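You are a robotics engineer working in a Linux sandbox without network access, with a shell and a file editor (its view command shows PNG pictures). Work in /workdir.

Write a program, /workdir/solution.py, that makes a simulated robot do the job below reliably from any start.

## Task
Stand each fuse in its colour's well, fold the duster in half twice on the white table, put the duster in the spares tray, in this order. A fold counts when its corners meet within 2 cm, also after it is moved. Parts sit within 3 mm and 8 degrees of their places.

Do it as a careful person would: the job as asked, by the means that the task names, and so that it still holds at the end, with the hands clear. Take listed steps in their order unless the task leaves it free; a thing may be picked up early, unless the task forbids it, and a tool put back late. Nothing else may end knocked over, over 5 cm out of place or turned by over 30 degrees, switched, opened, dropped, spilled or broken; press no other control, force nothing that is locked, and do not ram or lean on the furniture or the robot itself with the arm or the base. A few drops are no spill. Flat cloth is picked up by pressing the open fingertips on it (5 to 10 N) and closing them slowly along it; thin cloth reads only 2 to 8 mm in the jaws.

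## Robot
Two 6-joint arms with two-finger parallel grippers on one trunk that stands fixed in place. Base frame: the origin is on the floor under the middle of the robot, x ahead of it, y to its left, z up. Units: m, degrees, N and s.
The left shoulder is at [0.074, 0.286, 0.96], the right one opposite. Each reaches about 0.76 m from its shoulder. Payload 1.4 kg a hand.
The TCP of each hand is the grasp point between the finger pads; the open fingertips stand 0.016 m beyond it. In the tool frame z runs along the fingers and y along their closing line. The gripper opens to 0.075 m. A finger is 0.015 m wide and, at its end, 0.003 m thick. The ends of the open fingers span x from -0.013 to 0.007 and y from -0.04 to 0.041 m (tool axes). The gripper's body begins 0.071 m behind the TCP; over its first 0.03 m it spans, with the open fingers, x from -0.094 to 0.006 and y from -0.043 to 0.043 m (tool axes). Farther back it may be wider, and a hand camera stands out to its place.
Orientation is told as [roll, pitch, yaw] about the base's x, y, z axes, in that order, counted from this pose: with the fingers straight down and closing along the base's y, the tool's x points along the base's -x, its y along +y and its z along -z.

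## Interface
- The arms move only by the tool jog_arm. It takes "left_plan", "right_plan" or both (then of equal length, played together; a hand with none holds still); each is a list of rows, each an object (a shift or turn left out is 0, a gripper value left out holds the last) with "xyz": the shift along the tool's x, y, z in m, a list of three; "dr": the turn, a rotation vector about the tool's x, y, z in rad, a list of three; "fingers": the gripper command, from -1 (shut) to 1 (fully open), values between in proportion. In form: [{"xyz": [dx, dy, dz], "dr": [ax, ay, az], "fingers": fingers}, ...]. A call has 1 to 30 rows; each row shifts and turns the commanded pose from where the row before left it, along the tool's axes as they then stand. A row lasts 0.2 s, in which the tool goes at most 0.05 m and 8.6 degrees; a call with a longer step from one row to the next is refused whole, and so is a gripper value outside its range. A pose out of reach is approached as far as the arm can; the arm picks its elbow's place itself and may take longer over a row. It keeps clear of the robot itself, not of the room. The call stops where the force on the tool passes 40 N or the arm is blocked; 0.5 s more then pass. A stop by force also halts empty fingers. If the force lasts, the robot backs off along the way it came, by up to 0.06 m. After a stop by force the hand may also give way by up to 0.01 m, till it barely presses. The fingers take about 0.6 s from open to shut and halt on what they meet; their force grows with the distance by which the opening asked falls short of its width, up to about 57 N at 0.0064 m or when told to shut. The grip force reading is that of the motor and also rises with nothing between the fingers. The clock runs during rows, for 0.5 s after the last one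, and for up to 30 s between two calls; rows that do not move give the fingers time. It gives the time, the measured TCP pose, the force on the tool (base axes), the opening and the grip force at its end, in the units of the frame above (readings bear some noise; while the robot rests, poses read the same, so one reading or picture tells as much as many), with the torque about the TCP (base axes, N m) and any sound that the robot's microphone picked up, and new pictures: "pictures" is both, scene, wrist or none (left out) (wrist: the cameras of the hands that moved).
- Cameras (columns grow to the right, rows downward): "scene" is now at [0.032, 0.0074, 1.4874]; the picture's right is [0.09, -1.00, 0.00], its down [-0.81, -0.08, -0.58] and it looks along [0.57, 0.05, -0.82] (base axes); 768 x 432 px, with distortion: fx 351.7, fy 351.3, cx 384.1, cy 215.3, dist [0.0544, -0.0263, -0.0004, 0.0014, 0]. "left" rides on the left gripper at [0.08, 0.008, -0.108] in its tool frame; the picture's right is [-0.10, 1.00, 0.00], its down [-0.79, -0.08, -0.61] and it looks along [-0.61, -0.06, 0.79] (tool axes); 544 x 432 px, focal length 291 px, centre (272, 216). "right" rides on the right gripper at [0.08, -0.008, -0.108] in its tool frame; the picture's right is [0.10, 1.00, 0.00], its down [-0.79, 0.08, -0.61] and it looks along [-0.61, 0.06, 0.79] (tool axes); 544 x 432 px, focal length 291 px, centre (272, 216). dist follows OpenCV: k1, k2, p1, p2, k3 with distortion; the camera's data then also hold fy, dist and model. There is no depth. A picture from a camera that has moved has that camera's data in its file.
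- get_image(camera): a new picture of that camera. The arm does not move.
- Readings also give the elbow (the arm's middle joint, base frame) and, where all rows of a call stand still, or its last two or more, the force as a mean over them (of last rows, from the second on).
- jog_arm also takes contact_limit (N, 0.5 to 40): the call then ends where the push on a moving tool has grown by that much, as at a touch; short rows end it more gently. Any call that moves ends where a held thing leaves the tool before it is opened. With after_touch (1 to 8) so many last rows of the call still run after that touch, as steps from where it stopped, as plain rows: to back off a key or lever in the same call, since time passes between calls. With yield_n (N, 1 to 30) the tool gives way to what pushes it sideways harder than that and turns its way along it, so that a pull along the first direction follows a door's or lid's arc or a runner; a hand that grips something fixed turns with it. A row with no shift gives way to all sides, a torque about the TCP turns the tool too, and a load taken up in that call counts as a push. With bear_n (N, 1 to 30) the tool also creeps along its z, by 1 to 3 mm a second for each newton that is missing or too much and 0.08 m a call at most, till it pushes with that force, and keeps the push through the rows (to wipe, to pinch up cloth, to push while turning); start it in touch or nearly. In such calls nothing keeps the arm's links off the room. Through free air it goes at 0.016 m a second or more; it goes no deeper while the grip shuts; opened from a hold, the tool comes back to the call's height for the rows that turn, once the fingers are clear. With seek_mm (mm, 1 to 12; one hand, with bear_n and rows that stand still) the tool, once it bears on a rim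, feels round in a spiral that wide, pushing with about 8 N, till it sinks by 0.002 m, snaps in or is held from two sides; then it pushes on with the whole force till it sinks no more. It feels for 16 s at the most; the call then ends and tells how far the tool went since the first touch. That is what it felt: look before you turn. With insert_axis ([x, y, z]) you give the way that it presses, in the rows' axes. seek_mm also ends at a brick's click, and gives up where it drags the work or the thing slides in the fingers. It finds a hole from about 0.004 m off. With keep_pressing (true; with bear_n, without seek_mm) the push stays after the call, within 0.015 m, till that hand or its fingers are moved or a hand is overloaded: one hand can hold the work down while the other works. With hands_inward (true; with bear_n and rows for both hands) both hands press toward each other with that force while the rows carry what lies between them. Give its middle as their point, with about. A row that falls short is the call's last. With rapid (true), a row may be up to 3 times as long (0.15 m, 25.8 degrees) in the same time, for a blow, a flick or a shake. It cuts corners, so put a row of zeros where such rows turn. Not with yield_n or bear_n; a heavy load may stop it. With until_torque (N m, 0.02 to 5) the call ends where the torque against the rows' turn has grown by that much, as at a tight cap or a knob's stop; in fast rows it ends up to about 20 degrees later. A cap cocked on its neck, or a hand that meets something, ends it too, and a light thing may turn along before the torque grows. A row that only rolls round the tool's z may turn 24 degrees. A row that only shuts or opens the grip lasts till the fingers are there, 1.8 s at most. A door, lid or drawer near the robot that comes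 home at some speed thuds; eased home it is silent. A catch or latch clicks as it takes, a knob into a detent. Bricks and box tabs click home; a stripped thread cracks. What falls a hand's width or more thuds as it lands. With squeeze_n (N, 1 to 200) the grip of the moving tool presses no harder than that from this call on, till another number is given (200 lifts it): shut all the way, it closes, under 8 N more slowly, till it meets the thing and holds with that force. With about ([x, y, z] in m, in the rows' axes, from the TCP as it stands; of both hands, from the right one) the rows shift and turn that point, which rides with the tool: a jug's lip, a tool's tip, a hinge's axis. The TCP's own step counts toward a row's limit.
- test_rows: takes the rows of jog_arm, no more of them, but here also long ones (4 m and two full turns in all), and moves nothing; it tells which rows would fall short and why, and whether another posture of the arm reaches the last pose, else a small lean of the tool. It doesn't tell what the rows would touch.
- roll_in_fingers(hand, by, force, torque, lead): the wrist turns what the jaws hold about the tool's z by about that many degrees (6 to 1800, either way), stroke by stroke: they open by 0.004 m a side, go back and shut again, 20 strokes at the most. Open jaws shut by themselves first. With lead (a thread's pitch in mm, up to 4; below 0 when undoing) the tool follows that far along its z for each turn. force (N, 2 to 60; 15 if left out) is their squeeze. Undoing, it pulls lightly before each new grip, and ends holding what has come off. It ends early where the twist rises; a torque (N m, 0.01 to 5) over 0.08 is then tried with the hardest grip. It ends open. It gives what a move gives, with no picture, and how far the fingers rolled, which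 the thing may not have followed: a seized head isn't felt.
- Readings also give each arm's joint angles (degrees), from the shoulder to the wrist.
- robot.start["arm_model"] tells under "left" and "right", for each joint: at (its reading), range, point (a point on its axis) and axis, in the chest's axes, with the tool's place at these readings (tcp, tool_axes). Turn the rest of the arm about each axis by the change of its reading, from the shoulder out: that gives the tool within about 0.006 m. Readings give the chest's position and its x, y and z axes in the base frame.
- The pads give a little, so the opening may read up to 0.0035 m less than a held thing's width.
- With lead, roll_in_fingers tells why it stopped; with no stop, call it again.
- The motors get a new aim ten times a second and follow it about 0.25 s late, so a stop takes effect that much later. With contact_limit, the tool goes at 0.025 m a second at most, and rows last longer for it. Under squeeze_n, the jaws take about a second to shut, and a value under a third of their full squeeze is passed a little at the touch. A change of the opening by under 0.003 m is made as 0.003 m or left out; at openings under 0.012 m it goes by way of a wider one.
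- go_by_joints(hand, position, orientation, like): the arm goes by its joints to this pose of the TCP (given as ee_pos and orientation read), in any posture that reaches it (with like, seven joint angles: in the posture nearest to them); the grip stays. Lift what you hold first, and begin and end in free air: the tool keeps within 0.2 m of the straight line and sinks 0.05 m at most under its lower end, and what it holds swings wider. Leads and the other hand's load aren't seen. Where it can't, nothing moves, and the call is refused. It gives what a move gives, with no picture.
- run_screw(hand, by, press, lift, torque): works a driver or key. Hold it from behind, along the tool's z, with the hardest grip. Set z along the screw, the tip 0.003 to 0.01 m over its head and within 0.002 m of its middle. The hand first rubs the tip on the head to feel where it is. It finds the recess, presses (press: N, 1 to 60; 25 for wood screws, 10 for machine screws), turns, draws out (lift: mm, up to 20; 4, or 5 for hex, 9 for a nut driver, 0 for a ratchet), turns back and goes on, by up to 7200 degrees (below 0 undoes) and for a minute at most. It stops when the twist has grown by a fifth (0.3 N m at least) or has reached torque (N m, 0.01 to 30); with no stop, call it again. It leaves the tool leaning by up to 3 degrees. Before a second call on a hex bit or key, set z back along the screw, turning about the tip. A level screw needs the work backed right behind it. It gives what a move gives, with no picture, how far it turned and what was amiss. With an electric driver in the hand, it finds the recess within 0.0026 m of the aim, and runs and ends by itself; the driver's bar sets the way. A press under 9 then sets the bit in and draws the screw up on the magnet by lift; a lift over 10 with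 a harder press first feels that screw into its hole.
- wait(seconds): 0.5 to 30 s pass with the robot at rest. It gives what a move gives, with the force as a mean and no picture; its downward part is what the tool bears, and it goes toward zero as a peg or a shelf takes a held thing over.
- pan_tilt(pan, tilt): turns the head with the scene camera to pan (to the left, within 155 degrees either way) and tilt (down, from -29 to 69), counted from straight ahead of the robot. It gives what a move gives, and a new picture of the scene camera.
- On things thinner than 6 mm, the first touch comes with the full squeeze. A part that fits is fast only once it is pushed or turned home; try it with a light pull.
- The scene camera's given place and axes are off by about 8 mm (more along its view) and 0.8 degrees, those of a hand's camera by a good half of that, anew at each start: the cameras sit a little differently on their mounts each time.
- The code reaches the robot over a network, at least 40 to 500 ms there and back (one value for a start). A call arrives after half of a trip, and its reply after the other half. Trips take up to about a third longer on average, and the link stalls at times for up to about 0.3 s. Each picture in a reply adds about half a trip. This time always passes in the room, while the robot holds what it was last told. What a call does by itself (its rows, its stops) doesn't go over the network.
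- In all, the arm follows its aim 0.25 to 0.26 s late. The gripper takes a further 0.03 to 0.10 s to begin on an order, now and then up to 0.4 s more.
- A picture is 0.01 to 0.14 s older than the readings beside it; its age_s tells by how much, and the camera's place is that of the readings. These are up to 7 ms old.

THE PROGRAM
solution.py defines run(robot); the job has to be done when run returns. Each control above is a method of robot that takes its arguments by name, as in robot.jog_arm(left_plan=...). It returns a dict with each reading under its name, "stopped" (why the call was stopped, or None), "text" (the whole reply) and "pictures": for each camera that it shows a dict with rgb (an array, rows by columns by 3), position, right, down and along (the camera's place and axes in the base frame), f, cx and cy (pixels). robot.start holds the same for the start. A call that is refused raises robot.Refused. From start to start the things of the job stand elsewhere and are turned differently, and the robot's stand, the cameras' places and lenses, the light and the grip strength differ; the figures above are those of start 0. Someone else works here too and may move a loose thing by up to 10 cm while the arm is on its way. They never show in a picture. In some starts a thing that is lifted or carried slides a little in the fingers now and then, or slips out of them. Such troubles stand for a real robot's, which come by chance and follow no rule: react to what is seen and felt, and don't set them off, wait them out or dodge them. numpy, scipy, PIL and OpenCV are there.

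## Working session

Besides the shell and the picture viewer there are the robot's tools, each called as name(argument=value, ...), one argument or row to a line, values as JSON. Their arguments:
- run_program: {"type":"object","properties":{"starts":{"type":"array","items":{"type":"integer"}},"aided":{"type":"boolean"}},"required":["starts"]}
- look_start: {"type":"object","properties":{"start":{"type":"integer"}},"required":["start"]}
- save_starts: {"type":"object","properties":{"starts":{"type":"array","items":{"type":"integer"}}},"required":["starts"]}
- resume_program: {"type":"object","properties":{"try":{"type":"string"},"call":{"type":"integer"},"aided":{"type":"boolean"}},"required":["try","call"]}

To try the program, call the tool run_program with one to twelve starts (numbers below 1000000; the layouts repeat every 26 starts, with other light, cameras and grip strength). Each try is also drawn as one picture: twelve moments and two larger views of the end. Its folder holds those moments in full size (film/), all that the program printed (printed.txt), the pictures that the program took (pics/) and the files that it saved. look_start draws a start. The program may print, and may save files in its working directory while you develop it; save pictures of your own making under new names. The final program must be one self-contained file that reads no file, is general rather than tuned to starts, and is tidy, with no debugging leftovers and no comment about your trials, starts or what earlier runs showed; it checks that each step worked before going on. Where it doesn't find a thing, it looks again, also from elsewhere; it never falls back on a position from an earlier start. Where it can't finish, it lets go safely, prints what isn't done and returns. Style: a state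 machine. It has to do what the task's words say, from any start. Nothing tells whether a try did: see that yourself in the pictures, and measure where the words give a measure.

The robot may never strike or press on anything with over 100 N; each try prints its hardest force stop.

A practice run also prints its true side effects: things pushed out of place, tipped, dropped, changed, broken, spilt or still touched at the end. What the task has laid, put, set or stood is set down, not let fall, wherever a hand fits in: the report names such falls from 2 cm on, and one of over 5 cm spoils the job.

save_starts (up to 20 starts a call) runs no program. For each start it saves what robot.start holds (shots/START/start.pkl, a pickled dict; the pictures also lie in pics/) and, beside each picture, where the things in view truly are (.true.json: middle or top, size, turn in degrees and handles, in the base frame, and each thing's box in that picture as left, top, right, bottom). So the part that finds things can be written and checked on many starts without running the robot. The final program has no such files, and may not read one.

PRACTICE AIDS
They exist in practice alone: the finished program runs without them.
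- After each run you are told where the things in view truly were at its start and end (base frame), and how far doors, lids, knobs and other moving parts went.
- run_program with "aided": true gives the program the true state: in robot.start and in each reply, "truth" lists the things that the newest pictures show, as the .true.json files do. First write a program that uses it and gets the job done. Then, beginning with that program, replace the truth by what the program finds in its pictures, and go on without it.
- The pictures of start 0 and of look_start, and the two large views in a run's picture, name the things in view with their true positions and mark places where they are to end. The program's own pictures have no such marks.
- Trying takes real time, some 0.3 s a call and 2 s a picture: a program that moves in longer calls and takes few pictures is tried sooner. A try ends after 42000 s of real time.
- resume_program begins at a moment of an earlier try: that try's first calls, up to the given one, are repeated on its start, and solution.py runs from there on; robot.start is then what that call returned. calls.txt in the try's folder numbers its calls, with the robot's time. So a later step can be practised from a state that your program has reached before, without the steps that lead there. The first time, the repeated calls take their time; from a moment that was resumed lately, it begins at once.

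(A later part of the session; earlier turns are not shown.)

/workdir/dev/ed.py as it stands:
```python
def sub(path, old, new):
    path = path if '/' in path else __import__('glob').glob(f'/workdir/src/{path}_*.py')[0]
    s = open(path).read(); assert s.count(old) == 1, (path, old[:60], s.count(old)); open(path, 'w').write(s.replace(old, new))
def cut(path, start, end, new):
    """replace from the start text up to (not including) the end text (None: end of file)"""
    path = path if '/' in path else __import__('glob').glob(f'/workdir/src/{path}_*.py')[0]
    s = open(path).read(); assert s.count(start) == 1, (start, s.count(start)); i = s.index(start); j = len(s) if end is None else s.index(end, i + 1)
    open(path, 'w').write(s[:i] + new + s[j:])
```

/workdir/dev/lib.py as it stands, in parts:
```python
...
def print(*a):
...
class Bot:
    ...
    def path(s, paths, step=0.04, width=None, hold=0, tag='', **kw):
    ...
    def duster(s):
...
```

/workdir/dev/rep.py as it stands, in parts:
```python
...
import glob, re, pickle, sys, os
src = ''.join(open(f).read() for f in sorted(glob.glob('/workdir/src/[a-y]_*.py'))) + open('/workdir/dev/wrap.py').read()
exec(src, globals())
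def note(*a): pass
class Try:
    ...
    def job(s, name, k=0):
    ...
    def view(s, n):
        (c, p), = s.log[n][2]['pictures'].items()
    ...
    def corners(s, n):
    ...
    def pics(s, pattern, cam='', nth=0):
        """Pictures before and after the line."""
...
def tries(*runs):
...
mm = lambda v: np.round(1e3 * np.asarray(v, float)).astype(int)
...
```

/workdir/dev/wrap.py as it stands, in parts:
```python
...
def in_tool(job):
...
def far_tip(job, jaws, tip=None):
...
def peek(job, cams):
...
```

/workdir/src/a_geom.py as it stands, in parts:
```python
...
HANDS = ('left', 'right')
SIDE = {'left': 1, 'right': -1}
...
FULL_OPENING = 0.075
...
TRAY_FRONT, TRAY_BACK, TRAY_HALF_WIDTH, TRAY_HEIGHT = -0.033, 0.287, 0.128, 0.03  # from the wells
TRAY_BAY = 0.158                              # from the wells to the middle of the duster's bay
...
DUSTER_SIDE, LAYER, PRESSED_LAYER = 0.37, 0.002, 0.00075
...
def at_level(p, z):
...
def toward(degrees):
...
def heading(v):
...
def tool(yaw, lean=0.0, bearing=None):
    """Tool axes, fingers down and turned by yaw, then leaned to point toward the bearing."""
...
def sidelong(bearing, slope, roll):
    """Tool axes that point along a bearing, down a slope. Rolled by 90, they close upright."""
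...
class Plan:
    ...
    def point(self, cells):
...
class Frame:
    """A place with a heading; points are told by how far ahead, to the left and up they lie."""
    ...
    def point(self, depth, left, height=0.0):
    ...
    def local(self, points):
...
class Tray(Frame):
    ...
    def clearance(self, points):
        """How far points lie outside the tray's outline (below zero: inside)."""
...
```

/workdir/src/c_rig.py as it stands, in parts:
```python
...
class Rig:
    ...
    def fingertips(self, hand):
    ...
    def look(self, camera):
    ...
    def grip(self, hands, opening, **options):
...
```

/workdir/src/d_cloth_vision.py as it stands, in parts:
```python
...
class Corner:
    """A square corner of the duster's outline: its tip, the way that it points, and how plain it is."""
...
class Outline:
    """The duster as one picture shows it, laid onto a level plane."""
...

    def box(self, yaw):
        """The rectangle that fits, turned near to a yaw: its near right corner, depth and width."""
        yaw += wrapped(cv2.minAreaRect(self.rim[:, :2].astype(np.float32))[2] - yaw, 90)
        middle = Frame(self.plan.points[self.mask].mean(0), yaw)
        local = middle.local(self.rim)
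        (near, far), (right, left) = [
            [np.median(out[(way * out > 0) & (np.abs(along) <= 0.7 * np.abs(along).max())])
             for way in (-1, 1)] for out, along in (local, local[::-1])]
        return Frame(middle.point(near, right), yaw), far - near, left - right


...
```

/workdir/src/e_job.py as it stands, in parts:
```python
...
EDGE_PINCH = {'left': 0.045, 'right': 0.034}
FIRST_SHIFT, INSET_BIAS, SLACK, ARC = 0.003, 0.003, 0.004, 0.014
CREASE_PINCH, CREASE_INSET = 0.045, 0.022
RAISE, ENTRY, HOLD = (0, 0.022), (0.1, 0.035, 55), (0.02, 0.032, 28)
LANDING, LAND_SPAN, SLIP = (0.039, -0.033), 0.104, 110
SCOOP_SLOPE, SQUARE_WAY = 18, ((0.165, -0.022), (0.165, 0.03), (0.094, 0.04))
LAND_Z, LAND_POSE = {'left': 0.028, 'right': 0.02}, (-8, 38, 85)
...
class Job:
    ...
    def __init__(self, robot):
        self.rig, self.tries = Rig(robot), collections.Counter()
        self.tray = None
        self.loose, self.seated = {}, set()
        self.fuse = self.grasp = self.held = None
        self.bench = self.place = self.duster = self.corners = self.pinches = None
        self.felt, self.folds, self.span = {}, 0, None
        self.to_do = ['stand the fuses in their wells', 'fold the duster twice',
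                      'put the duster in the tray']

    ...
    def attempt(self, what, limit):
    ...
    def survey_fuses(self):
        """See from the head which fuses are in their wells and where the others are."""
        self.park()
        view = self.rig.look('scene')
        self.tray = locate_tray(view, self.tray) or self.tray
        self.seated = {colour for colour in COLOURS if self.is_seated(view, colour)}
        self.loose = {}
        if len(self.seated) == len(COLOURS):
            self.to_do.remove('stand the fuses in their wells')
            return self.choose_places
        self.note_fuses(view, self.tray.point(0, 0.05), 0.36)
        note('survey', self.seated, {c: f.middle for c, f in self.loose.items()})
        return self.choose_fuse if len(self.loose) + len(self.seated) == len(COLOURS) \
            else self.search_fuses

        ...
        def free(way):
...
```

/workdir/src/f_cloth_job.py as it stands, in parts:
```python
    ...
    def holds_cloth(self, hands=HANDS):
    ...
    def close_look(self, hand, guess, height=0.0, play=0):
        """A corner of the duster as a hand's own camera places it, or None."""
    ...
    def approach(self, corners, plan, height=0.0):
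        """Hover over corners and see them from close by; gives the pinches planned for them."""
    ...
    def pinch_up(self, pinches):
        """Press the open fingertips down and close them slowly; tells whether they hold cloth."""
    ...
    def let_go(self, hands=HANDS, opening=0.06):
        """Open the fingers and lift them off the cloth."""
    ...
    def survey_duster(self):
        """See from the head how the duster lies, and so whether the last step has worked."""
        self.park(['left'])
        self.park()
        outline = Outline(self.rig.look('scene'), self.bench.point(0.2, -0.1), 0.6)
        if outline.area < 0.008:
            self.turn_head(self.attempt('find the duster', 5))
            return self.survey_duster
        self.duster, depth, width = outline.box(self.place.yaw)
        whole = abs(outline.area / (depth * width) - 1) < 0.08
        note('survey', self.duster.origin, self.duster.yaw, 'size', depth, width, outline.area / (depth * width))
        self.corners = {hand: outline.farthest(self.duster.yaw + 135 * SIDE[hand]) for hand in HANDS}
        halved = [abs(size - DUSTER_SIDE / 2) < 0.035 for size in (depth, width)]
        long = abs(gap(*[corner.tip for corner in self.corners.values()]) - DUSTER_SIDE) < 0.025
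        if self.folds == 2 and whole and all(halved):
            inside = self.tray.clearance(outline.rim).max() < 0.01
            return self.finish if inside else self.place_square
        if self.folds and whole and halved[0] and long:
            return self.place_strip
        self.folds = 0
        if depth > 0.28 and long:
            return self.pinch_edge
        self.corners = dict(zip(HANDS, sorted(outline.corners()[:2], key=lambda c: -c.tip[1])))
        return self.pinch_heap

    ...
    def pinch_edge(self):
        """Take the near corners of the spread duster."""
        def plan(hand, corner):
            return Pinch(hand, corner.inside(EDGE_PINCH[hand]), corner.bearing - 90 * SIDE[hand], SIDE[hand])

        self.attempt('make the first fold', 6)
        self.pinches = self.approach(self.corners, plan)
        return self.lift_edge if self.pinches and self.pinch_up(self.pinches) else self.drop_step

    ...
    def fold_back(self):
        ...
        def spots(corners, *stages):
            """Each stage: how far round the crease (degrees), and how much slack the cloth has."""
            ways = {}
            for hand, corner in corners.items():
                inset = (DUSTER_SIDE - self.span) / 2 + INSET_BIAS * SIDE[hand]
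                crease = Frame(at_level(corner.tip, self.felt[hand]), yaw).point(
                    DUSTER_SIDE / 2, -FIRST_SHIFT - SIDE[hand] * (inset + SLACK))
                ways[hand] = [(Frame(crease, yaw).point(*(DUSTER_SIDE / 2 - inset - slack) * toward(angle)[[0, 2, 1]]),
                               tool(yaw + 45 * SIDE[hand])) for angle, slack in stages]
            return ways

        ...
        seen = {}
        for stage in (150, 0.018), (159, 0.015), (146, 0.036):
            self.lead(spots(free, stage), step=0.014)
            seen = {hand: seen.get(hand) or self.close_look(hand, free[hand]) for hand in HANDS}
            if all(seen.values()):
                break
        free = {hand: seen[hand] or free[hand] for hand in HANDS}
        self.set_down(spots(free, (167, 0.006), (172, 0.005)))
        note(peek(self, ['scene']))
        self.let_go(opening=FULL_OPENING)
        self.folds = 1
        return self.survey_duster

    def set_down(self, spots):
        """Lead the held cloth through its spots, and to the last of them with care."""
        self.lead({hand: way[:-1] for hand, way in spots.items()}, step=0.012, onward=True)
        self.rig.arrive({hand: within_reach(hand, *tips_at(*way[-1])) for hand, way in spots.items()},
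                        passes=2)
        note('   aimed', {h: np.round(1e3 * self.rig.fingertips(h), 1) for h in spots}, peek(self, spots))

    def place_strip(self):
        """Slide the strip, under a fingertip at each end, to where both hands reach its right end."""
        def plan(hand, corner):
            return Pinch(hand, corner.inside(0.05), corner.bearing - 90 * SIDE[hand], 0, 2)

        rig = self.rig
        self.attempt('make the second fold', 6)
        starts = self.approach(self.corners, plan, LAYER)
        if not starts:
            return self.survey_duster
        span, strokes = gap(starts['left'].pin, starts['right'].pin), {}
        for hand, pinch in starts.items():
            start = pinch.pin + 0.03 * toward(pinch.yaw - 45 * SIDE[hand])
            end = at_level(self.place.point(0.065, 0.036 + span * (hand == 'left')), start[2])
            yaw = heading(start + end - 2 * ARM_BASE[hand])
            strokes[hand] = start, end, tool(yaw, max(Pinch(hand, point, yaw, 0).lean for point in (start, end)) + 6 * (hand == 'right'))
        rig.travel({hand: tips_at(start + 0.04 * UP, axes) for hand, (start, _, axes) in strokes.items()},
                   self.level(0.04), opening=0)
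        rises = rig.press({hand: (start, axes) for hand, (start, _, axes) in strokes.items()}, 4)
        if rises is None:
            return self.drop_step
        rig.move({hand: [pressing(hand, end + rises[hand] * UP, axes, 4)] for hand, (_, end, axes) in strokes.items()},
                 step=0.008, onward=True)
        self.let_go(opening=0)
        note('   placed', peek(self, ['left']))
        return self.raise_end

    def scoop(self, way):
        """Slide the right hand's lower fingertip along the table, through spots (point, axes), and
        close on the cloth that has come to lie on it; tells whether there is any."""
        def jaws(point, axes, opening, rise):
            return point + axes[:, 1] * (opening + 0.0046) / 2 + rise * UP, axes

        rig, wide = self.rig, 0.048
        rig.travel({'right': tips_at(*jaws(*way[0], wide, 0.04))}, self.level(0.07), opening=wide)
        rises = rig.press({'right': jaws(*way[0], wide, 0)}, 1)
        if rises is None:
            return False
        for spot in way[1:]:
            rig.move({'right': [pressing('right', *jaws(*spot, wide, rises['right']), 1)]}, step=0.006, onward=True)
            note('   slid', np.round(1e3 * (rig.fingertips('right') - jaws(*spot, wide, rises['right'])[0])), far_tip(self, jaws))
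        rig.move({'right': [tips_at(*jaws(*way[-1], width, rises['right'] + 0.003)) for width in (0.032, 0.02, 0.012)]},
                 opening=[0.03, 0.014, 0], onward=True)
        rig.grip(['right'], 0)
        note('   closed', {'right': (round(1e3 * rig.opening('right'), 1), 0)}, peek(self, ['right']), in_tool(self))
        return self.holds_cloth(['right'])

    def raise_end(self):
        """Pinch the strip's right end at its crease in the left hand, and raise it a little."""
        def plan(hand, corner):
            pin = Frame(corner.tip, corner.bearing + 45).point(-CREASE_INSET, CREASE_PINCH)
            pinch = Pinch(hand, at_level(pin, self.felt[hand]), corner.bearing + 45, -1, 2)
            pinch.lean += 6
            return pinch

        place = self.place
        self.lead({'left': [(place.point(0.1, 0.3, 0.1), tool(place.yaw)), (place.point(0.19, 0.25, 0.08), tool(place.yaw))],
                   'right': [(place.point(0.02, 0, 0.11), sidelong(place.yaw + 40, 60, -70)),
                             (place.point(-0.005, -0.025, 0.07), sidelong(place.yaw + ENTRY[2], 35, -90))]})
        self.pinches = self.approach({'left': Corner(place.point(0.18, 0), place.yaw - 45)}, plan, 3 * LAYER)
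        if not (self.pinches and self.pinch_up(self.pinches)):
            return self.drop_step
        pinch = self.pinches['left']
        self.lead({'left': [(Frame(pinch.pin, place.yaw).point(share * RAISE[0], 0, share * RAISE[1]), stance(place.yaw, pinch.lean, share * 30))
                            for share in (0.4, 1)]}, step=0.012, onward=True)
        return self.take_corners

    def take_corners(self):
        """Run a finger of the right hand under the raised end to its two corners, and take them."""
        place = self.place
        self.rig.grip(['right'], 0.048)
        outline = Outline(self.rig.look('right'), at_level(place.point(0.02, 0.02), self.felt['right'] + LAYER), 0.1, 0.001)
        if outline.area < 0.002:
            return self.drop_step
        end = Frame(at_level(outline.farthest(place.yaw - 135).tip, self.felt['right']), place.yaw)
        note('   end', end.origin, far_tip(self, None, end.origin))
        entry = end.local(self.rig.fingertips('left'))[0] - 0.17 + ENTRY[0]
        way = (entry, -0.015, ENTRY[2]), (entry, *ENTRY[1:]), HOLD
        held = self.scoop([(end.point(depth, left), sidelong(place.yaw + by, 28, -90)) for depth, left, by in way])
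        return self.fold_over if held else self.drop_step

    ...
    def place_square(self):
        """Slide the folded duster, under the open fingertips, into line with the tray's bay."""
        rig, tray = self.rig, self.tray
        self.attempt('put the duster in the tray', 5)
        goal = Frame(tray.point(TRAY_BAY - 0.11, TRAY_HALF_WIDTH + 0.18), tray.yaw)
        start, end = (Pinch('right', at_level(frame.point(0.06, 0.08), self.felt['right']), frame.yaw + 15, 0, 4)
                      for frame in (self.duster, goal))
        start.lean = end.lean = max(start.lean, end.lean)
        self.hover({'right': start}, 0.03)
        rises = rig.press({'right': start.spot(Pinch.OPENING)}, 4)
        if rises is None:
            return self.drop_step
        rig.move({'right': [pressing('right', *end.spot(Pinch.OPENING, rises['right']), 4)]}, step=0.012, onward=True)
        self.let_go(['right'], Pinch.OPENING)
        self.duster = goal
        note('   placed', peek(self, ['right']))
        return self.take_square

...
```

View /tmp/a.png

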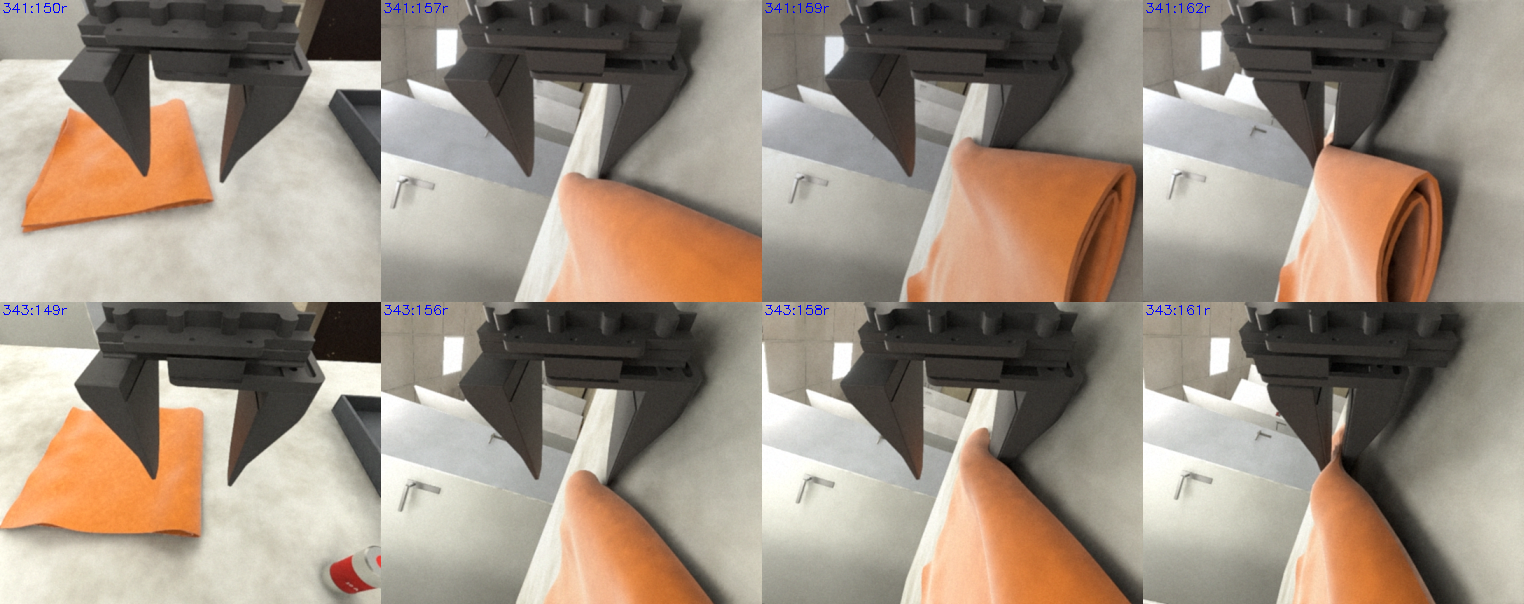

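```bash
cd /workdir; cat > /tmp/t.py <<'EOF'
import sys; sys.path.insert(0,'/workdir/dev')
from rep import *
def across(o,F,left,band=0.015):
    d,al=F.local(o.edge); d=d[np.abs(al-left)<band]
    if not(len(d) and d.min()<0.09<d.max()): return 0
    return np.median(d[d>0.09])-np.median(d[d<0.09])
rows=[]
for T in tries(50,51,52,53):
    if 'place_strip' not in T.trace: continue
    k=T.trace[:T.trace.index('place_strip')].count('aimed')-1
    j=T.job('place_strip'); b,a=T.pics('aimed','',k); n2=T.pics('place_strip','s')[0][-1]
    c=T.corners(n2); y=heading(c[3]-c[2])-90; row=[]
    for hand,n,(p,q) in zip(HANDS,b[-2:],((3,0),(2,1))):
        v=T.view(n); F=Frame(at_level(T.rig.fingertips(hand),j.felt[hand]+0.002),y)
        o=Outline(v,F.point(0.09,0),0.16,0.001)
        row+=[mm(Frame(c[p],y).local(c[q]))[0],mm(across(o,F,-0.03*SIDE[hand]))]
    o=Outline(T.view(n2),j.bench.point(0.1,0),0.35); F=Frame((j.corners['left'].tip+j.corners['right'].tip)/2,y)
    rows.append((*row,*[mm(across(o,F,l)) for l in (0.14,0,-0.14)],T.start))
for r in sorted(rows,key=lambda r:r[0]+r[2]): print('L%4d %3d  R%4d %3d | %d %d %d  %d'%r)
EOF
python /tmp/t.py | paste - -
```

```text
L -31 169  R  -8 192 | 198 197 195  344	L -30 155  R   1 187 | 168 191 189  323
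L -15 187  R -10 194 | 196 196 197  339	L -18 179  R   8 187 | 175 189 187  300
L  -6 195  R   0 180 | 193 192 186  356	L  -5 183  R   1 182 | 193 192 190  313
L  -7 187  R   3 186 | 189 185 184  350	L  -6 190  R   3 185 | 191 189 188  269
L  -1 183  R   0 184 | 193 192 188  263	L   0 180  R   0 183 | 189 190 187  186
L  -2 178  R   2 187 | 189 189 188  220	L  -2 194  R   2 183 | 195 192 189  271
L  -2 178  R   2 185 | 187 187 187  346	L  -6 177  R   7 189 | 190 190 191  321
L  -2 184  R   4 178 | 188 189 187  157	L   0 180  R   2 168 | 185 188 186  159
L  -1 180  R   3 184 | 188 189 188  238	L   2 180  R   1 182 | 191 190 189  347
L   4 181  R   0 182 | 186 187 185  315	L   2 176  R   2 190 | 171 187 186  324
L   1 179  R   3 183 | 189 191 191  349	L   1 177  R   4 177 | 185 186 189  291
L  -2 182  R   7 181 | 192 192 193  343	L   7 179  R  -1 183 | 183 190 190  191
L   0 178  R   6 184 | 188 189 188  352	L   3 182  R   4 185 | 189 188 189  235
L   7 181  R   0 179 | 191 192 190  341	L   6 177  R   2 181 | 184 184 187  219
L   7 185  R   1 183 | 193 190 191  316	L   5 177  R   3 187 | 187 187 190  320
L   0 178  R   9 189 | 186 191 189  240	L  -2 182  R  12 193 | 189 191 191  330
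L   3 180  R   7 188 | 192 191 192  357	L   2 191  R  10 192 | 189 187 189  326
L   7 178  R   6 182 | 186 186 188  342	L   5 181  R  10 190 | 183 185 185  317
L   2 188  R  16 211 | 185 192 195  331	L   6 186  R  13 198 | 187 188 189  298
L  21 181  R  12 199 | 183 191 190  318	L  28 214  R  17 212 | 203 201 196  161
```

```bash
cd /workdir/dev && python - <<'EOF'
from ed import *
sub('f','''                inset = (DUSTER_SIDE - self.span) / 2 + INSET_BIAS * SIDE[hand]
                crease = Frame(at_level(corner.tip, self.felt[hand]), yaw).point(
                    DUSTER_SIDE / 2, -FIRST_SHIFT - SIDE[hand] * (inset + SLACK))
                ways[hand] = [(Frame(crease, yaw).point(*(DUSTER_SIDE / 2 - inset - slack) * toward(angle)[[0, 2, 1]]),
                               tool(yaw + 45 * SIDE[hand])) for angle, slack in stages]
''','''                crease = Frame(Frame(at_level(corner.tip, self.felt[hand]), yaw).point(
                    DUSTER_SIDE / 2, -FIRST_SHIFT - SIDE[hand] * ((DUSTER_SIDE - self.span) / 2 + SLACK)), yaw)
                radius = DUSTER_SIDE / 2 - self.insets[hand]
                ways[hand] = [(crease.point(*(radius - slack) * toward(angle)[[0, 2, 1]]),
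                               tool(yaw + 45 * SIDE[hand])) for angle, slack in stages]
''')
sub('f','''        note(peek(self, ['scene']))
        self.let_go(opening=FULL_OPENING)
        self.folds = 1
        return self.survey_duster
''','''        self.duster = Frame(free['right'].tip, yaw)
        return self.check_crease

    def check_crease(self):
        """See whether the crease runs through the middle; if not, fold again with more or less play."""
        misses = {}
        for hand in HANDS:
            end = Frame(at_level(self.rig.fingertips(hand), self.felt[hand] + LAYER), self.duster.yaw)
            outline = Outline(self.rig.look(hand), end.point(0.09, 0), 0.16, 0.001)
            depth = outline.across(Frame(end.point(0.09, -0.03 * SIDE[hand]), end.yaw))
            note('   crease', hand, depth)
            if depth and abs(depth - DUSTER_SIDE / 2) > 0.0115:
                misses[hand] = depth - DUSTER_SIDE / 2
        if misses and self.tries['lay the duster out'] % 4:
            for hand, miss in misses.items():
                self.insets[hand] -= 0.008 * np.sign(miss)
            return self.lay_half
        self.let_go(opening=FULL_OPENING)
        self.folds = 1
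        return self.survey_duster
''')
sub('f','''        self.attempt('make the first fold', 6)
''','''        self.attempt('make the first fold', 6)
        self.insets = dict(EDGE_INSET)
''')
sub('f',''', peek(self, spots))

    def place_strip''',''', peek(self, spots if self.folds else []))

    def place_strip''')
sub('d','''    def box(self, yaw):''','''    def across(self, frame):
        """How long the cloth is along a heading, through a point on it; None if that isn't seen."""
        depth, left = frame.local(self.edge)
        near, far = (depth[(np.abs(left) < 0.015) & (way * depth > 0)] for way in (-1, 1))
        return np.median(far) - np.median(near) if len(near) and len(far) else None

    def box(self, yaw):''')
sub('e','FIRST_SHIFT, INSET_BIAS, SLACK, ARC = 0.003, 0.003, 0.004, 0.014\n',"EDGE_INSET = {'left': 0.022, 'right': 0.014}\nFIRST_SHIFT, SLACK, ARC = 0.01, 0.004, 0.014\n")
sub('e','self.felt, self.folds, self.span = {}, 0, None','self.felt, self.folds, self.span, self.insets = {}, 0, None, None')
sub('e','(0.039, -0.033)','(0.039, -0.038)')
sub('e','(0.165, 0.03), (0.094, 0.04))','(0.165, 0.032), (0.09, 0.036))')
sub('f','''        note('   placed', peek(self, ['left']))
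''','')
sub('f','''        note('   placed', peek(self, ['right']))
''','')
sub('f','''        self.pinches = self.approach({'left': Corner(place.point(0.18, 0), place.yaw - 45)}, plan, 3 * LAYER)
        if not (self.pinches and self.pinch_up(self.pinches)):
            return self.drop_step
''','''        self.pinches = self.approach({'left': Corner(place.point(0.18, 0), place.yaw - 45)}, plan, 3 * LAYER)
        corner = self.close_look('right', Corner(place.origin, place.yaw - 135), 2 * LAYER)
        if not (corner and self.pinches and self.pinch_up(self.pinches)):
            return self.drop_step
        self.duster = Frame(at_level(corner.tip, self.felt['right']), place.yaw)
''')
cut('f','''        place = self.place
        self.rig.grip(['right'], 0.048)''','''        return self.fold_over if held''','''        note('   end', self.duster.point(0.018, -0.008), far_tip(self, None, None))
        entry = self.duster.local(self.rig.fingertips('left'))[0] - ENTRY[0]
        way = (entry, -0.023, ENTRY[2]), (entry, *ENTRY[1:]), HOLD
        held = self.scoop([(self.duster.point(depth, left), sidelong(self.duster.yaw + by, 28, -90))
                           for depth, left, by in way])
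''')
sub('e','(0.1, 0.035, 55), (0.02, 0.032, 28)','(0.07, 0.029, 55), (0.038, 0.025, 28)')
sub('f','''peek(self, ['right']), in_tool(self))
        return self.holds_cloth(['right'])''','''peek(self, ['right', 'scene'][:3 - self.folds]), in_tool(self))
        return self.holds_cloth(['right'])''')
sub('f','''        outline = Outline(self.rig.look('scene'), self.bench.point(0.2, -0.1), 0.6)
''','''        view = self.rig.look('scene')
        outline = Outline(view, self.bench.point(0.2, -0.1), 0.6)
''')
sub('f','''            inside = self.tray.clearance(outline.rim).max() < 0.01
''','''            over_tray = Outline(view, self.tray.point(TRAY_BAY, 0.2, TRAY_HEIGHT), 0.5)
            note('   in tray', [1e3 * np.array([v.min(), v.max()]) for v in self.tray.local(over_tray.rim)])
            inside = self.tray.clearance(over_tray.rim).max() < 0.01
''')
EOF
cd .. && python dev/build.py extra=w1 && V=0 python dev/mock.py 3 c | tail -3; tail -5 /tmp/mock/trace.txt; sed -n 44,200p src/e_job.py
```

```text
1836 lines
The job is done.
time 6.032858848571777
#167 t=290 survey_duster
  #169 pic scene
survey [0.4596 -0.4029 0.7409] 4.899 size 0.184 0.1792 1.017
   in tray ([47.5431 226.666], [-71.6224 103.059])
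#169 t=292 finish
        print('Not done: ' + '; '.join(self.to_do) if self.to_do else 'The job is done.')

    def attempt(self, what, limit):
        self.tries[what] += 1
        if self.tries[what] > limit:
            raise Trouble(f'could not {what}')
        return self.tries[what]

    def level(self, height):
        return self.tray.table + height

    def park(self, hands=HANDS):
        """Take hands out of the head's view, but not beyond the ends of the table."""
        right = self.tray.origin[1] - 0.15 if self.tray else -0.38
        places = {'left': np.array([0.27, 0.46, 0.96]), 'right': np.array([0.27, max(right, -0.48), 0.96])}
        away = {hand: (places[hand], tool(0)) for hand in hands
                if np.linalg.norm(self.rig.pose(hand)[0] - places[hand]) > 0.03}
        if away:
            self.rig.travel(away, self.level(0.14) if self.tray else 0.94)

    def turn_head(self, attempt):
        """Look another way, differently at each attempt."""
        pan, tilt = self.rig.robot.start['head pan, tilt']
        self.rig.robot.pan_tilt(pan=pan + (-20, 10, -8)[attempt % 3],
                                tilt=min(tilt + (4, -6)[attempt % 2], 68))

    def give_up(self):
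        """Set down what the hands hold, let go and draw back."""
        for hand in HANDS:
            if self.tray and 0.001 < self.rig.opening(hand) < 0.025:
                position, axes = self.rig.pose(hand)
                self.rig.move({hand: [(at_level(position, self.level(0.02)), axes)]}, contact_limit=4)
            self.rig.grip([hand], FUSE_OPENING)
        self.park()

    # -------------------------------------------------------------------------- calibration

    def find_tray(self):
        attempt = self.attempt('find the tray', 6)
        self.tray = None
        self.park()
        self.rig.grip(HANDS, FULL_OPENING)
        if attempt > 1:
            self.turn_head(attempt)
        view = self.rig.picture('scene')
        self.tray = tray_from_rings(view, find_rings(view))
        return self.calibrate if self.tray else self.find_tray

    def calibrate(self):
        rig, shots, tips, whole = self.rig, [], {}, None
        scene = rig.picture('scene')
        for hand in ('right', 'left'):
            for yaw, lean, distance, slant in RING_VIEWS[hand]:
                pose = viewpoint(hand, self.tray.origin, tool(yaw, lean, 90), distance,
                                 self.level(0.13), slant)
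                if pose:
                    rig.travel({hand: pose}, self.level(0.13))
                    view = rig.picture(hand)
                    rings = find_rings(view, self.tray)
                    shots.append((hand, view, *rig.reading(hand), rings))
                    if len(rings) == len(COLOURS):
                        whole = whole or tray_from_rings(view, rings)
            bare = self.tray.point(-0.02, 0.27 + 0.05 * (hand == 'left'), 0.14)
            rig.travel({hand: within_reach(hand, bare, tool(self.tray.yaw))}, self.level(0.13))
            view, (position, axes) = rig.picture(hand), rig.reading(hand)
            self.park([hand])
            ground = np.max([view.rgb] + [shot[1].rgb for shot in shots if shot[0] == hand], 0)
            pixels = fingertip_pixels(ground, view.project(position + OPEN_APEXES @ axes.T))
            if pixels is not None:
                tips[hand] = view, position, axes, pixels
        if whole is None or len(tips) < 2:
            return self.find_tray
        models, head_errors, tray, misfit = calibrate(
            [shot for shot in shots if shot[4]], tips, (scene, find_rings(scene, whole)), whole)
        note('calibrated', misfit, [len(shot[4]) for shot in shots], tray.origin, tray.yaw)
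        if misfit > 2:
            return self.find_tray
        rig.models, rig.head_errors, self.tray = models, head_errors, tray
        return self.survey_fuses

    # -------------------------------------------------------------------------------- fuses

    def seat(self, colour):
        """A fuse as it stands in its well."""
        well = self.tray.well(colour)
        return Fuse(colour, at_level(well, self.level(WELL_FLOOR + FUSE_LENGTH / 2)), UP, well[2])

    def is_seated(self, view, colour):
        seat = self.seat(colour)
        seen = seat.fitted(view, 0.003 * np.eye(3)[:2], reaches=(3, 2))
        hole = view.sample(self.tray.well(colour) + circle(0.5 * WELL_RADIUS, 8)[0])
        if colour_name(hole):
            note('seated?', colour, colour_name(hole), seen.support(view), gap(seen.middle, seat.middle))
        return (colour_name(hole) == colour and seen.support(view) > 0.2
                and gap(seen.middle, seat.middle) < 0.005)

    def note_fuses(self, view, middle, half):
        """Take note of the loose fuses that stand round about a place; tells their colours."""
        found = {}
        for support, fuse in standing_fuses(view, at_level(middle, self.level(FUSE_LENGTH)), half):
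            if (support > 0.38 and fuse.colour not in self.seated
                    and self.tray.clearance(fuse.middle) > 0.004):
                found.setdefault(fuse.colour, fuse)
        self.loose.update(found)
        return set(found)

    def survey_fuses(self):
        """See from the head which fuses are in their wells and where the others are."""
        self.park()
        view = self.rig.look('scene')
        self.tray = locate_tray(view, self.tray) or self.tray
        self.seated = {colour for colour in COLOURS if self.is_seated(view, colour)}
        self.loose = {}
        if len(self.seated) == len(COLOURS):
            self.to_do.remove('stand the fuses in their wells')
            return self.choose_places
        self.note_fuses(view, self.tray.point(0, 0.05), 0.36)
        note('survey', self.seated, {c: f.middle for c, f in self.loose.items()})
        return self.choose_fuse if len(self.loose) + len(self.seated) == len(COLOURS) \
            else self.search_fuses

    def search_fuses(self):
        """Look for the fuses that the head doesn't see with the right hand's camera."""
        self.attempt('find all the fuses', 12)
        for depth, left in ((-0.1, 0.0), (-0.1, -0.14), (-0.1, 0.16), (0.05, 0.22), (0.05, -0.16)):
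            target = self.tray.point(depth, left)
            poses = [viewpoint('right', target, tool(yaw), 0.28, self.level(0.13), 20)
                     for yaw in (0, 45, -45, 80)]
            if any(poses) and len(self.loose) + len(self.seated) < len(COLOURS):
                self.rig.travel({'right': next(filter(None, poses))}, self.level(0.13))
                view = self.rig.look('right')
                self.seated |= {colour for colour in COLOURS if self.is_seated(view, colour)}
                self.note_fuses(view, target, 0.25)
        return self.choose_fuse if self.loose else self.survey_fuses

    def obstacles(self, colour):
        """The middles of the fuses other than this one."""
        others = [fuse for c, fuse in self.loose.items() if c != colour]
        return np.array([fuse.middle for fuse in others + [self.seat(c) for c in self.seated]]
                        ).reshape(-1, 3)

    def plan_grasp(self, fuse):
        """The cost, and the tool axes for picking a fuse up and for standing it in its well."""
        others = self.obstacles(fuse.colour)

        def cost(fuse, yaw, lean, opening):
            axes = tool(yaw, lean)
            position, top = fuse_hold(fuse, axes), fuse.top
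            if not (reachable('right', position, axes) and reachable('right', position + 0.06 * UP, axes)):
                return np.inf
            ahead, aside = (others - top) @ toward(yaw), np.abs((others - top) @ toward(yaw + 90))
            room = np.hypot(np.maximum(np.abs(ahead - 0.008) - 0.02, 0),
                            np.maximum(aside - opening / 2 - 0.012, 0)) - FUSE_RADIUS
            return 6000 * max(0, 0.012 - room.min(initial=1)) + 0.1 * abs(yaw - 10)

        best = np.inf, None, None
        for lean in range(0, 37, 4):
```

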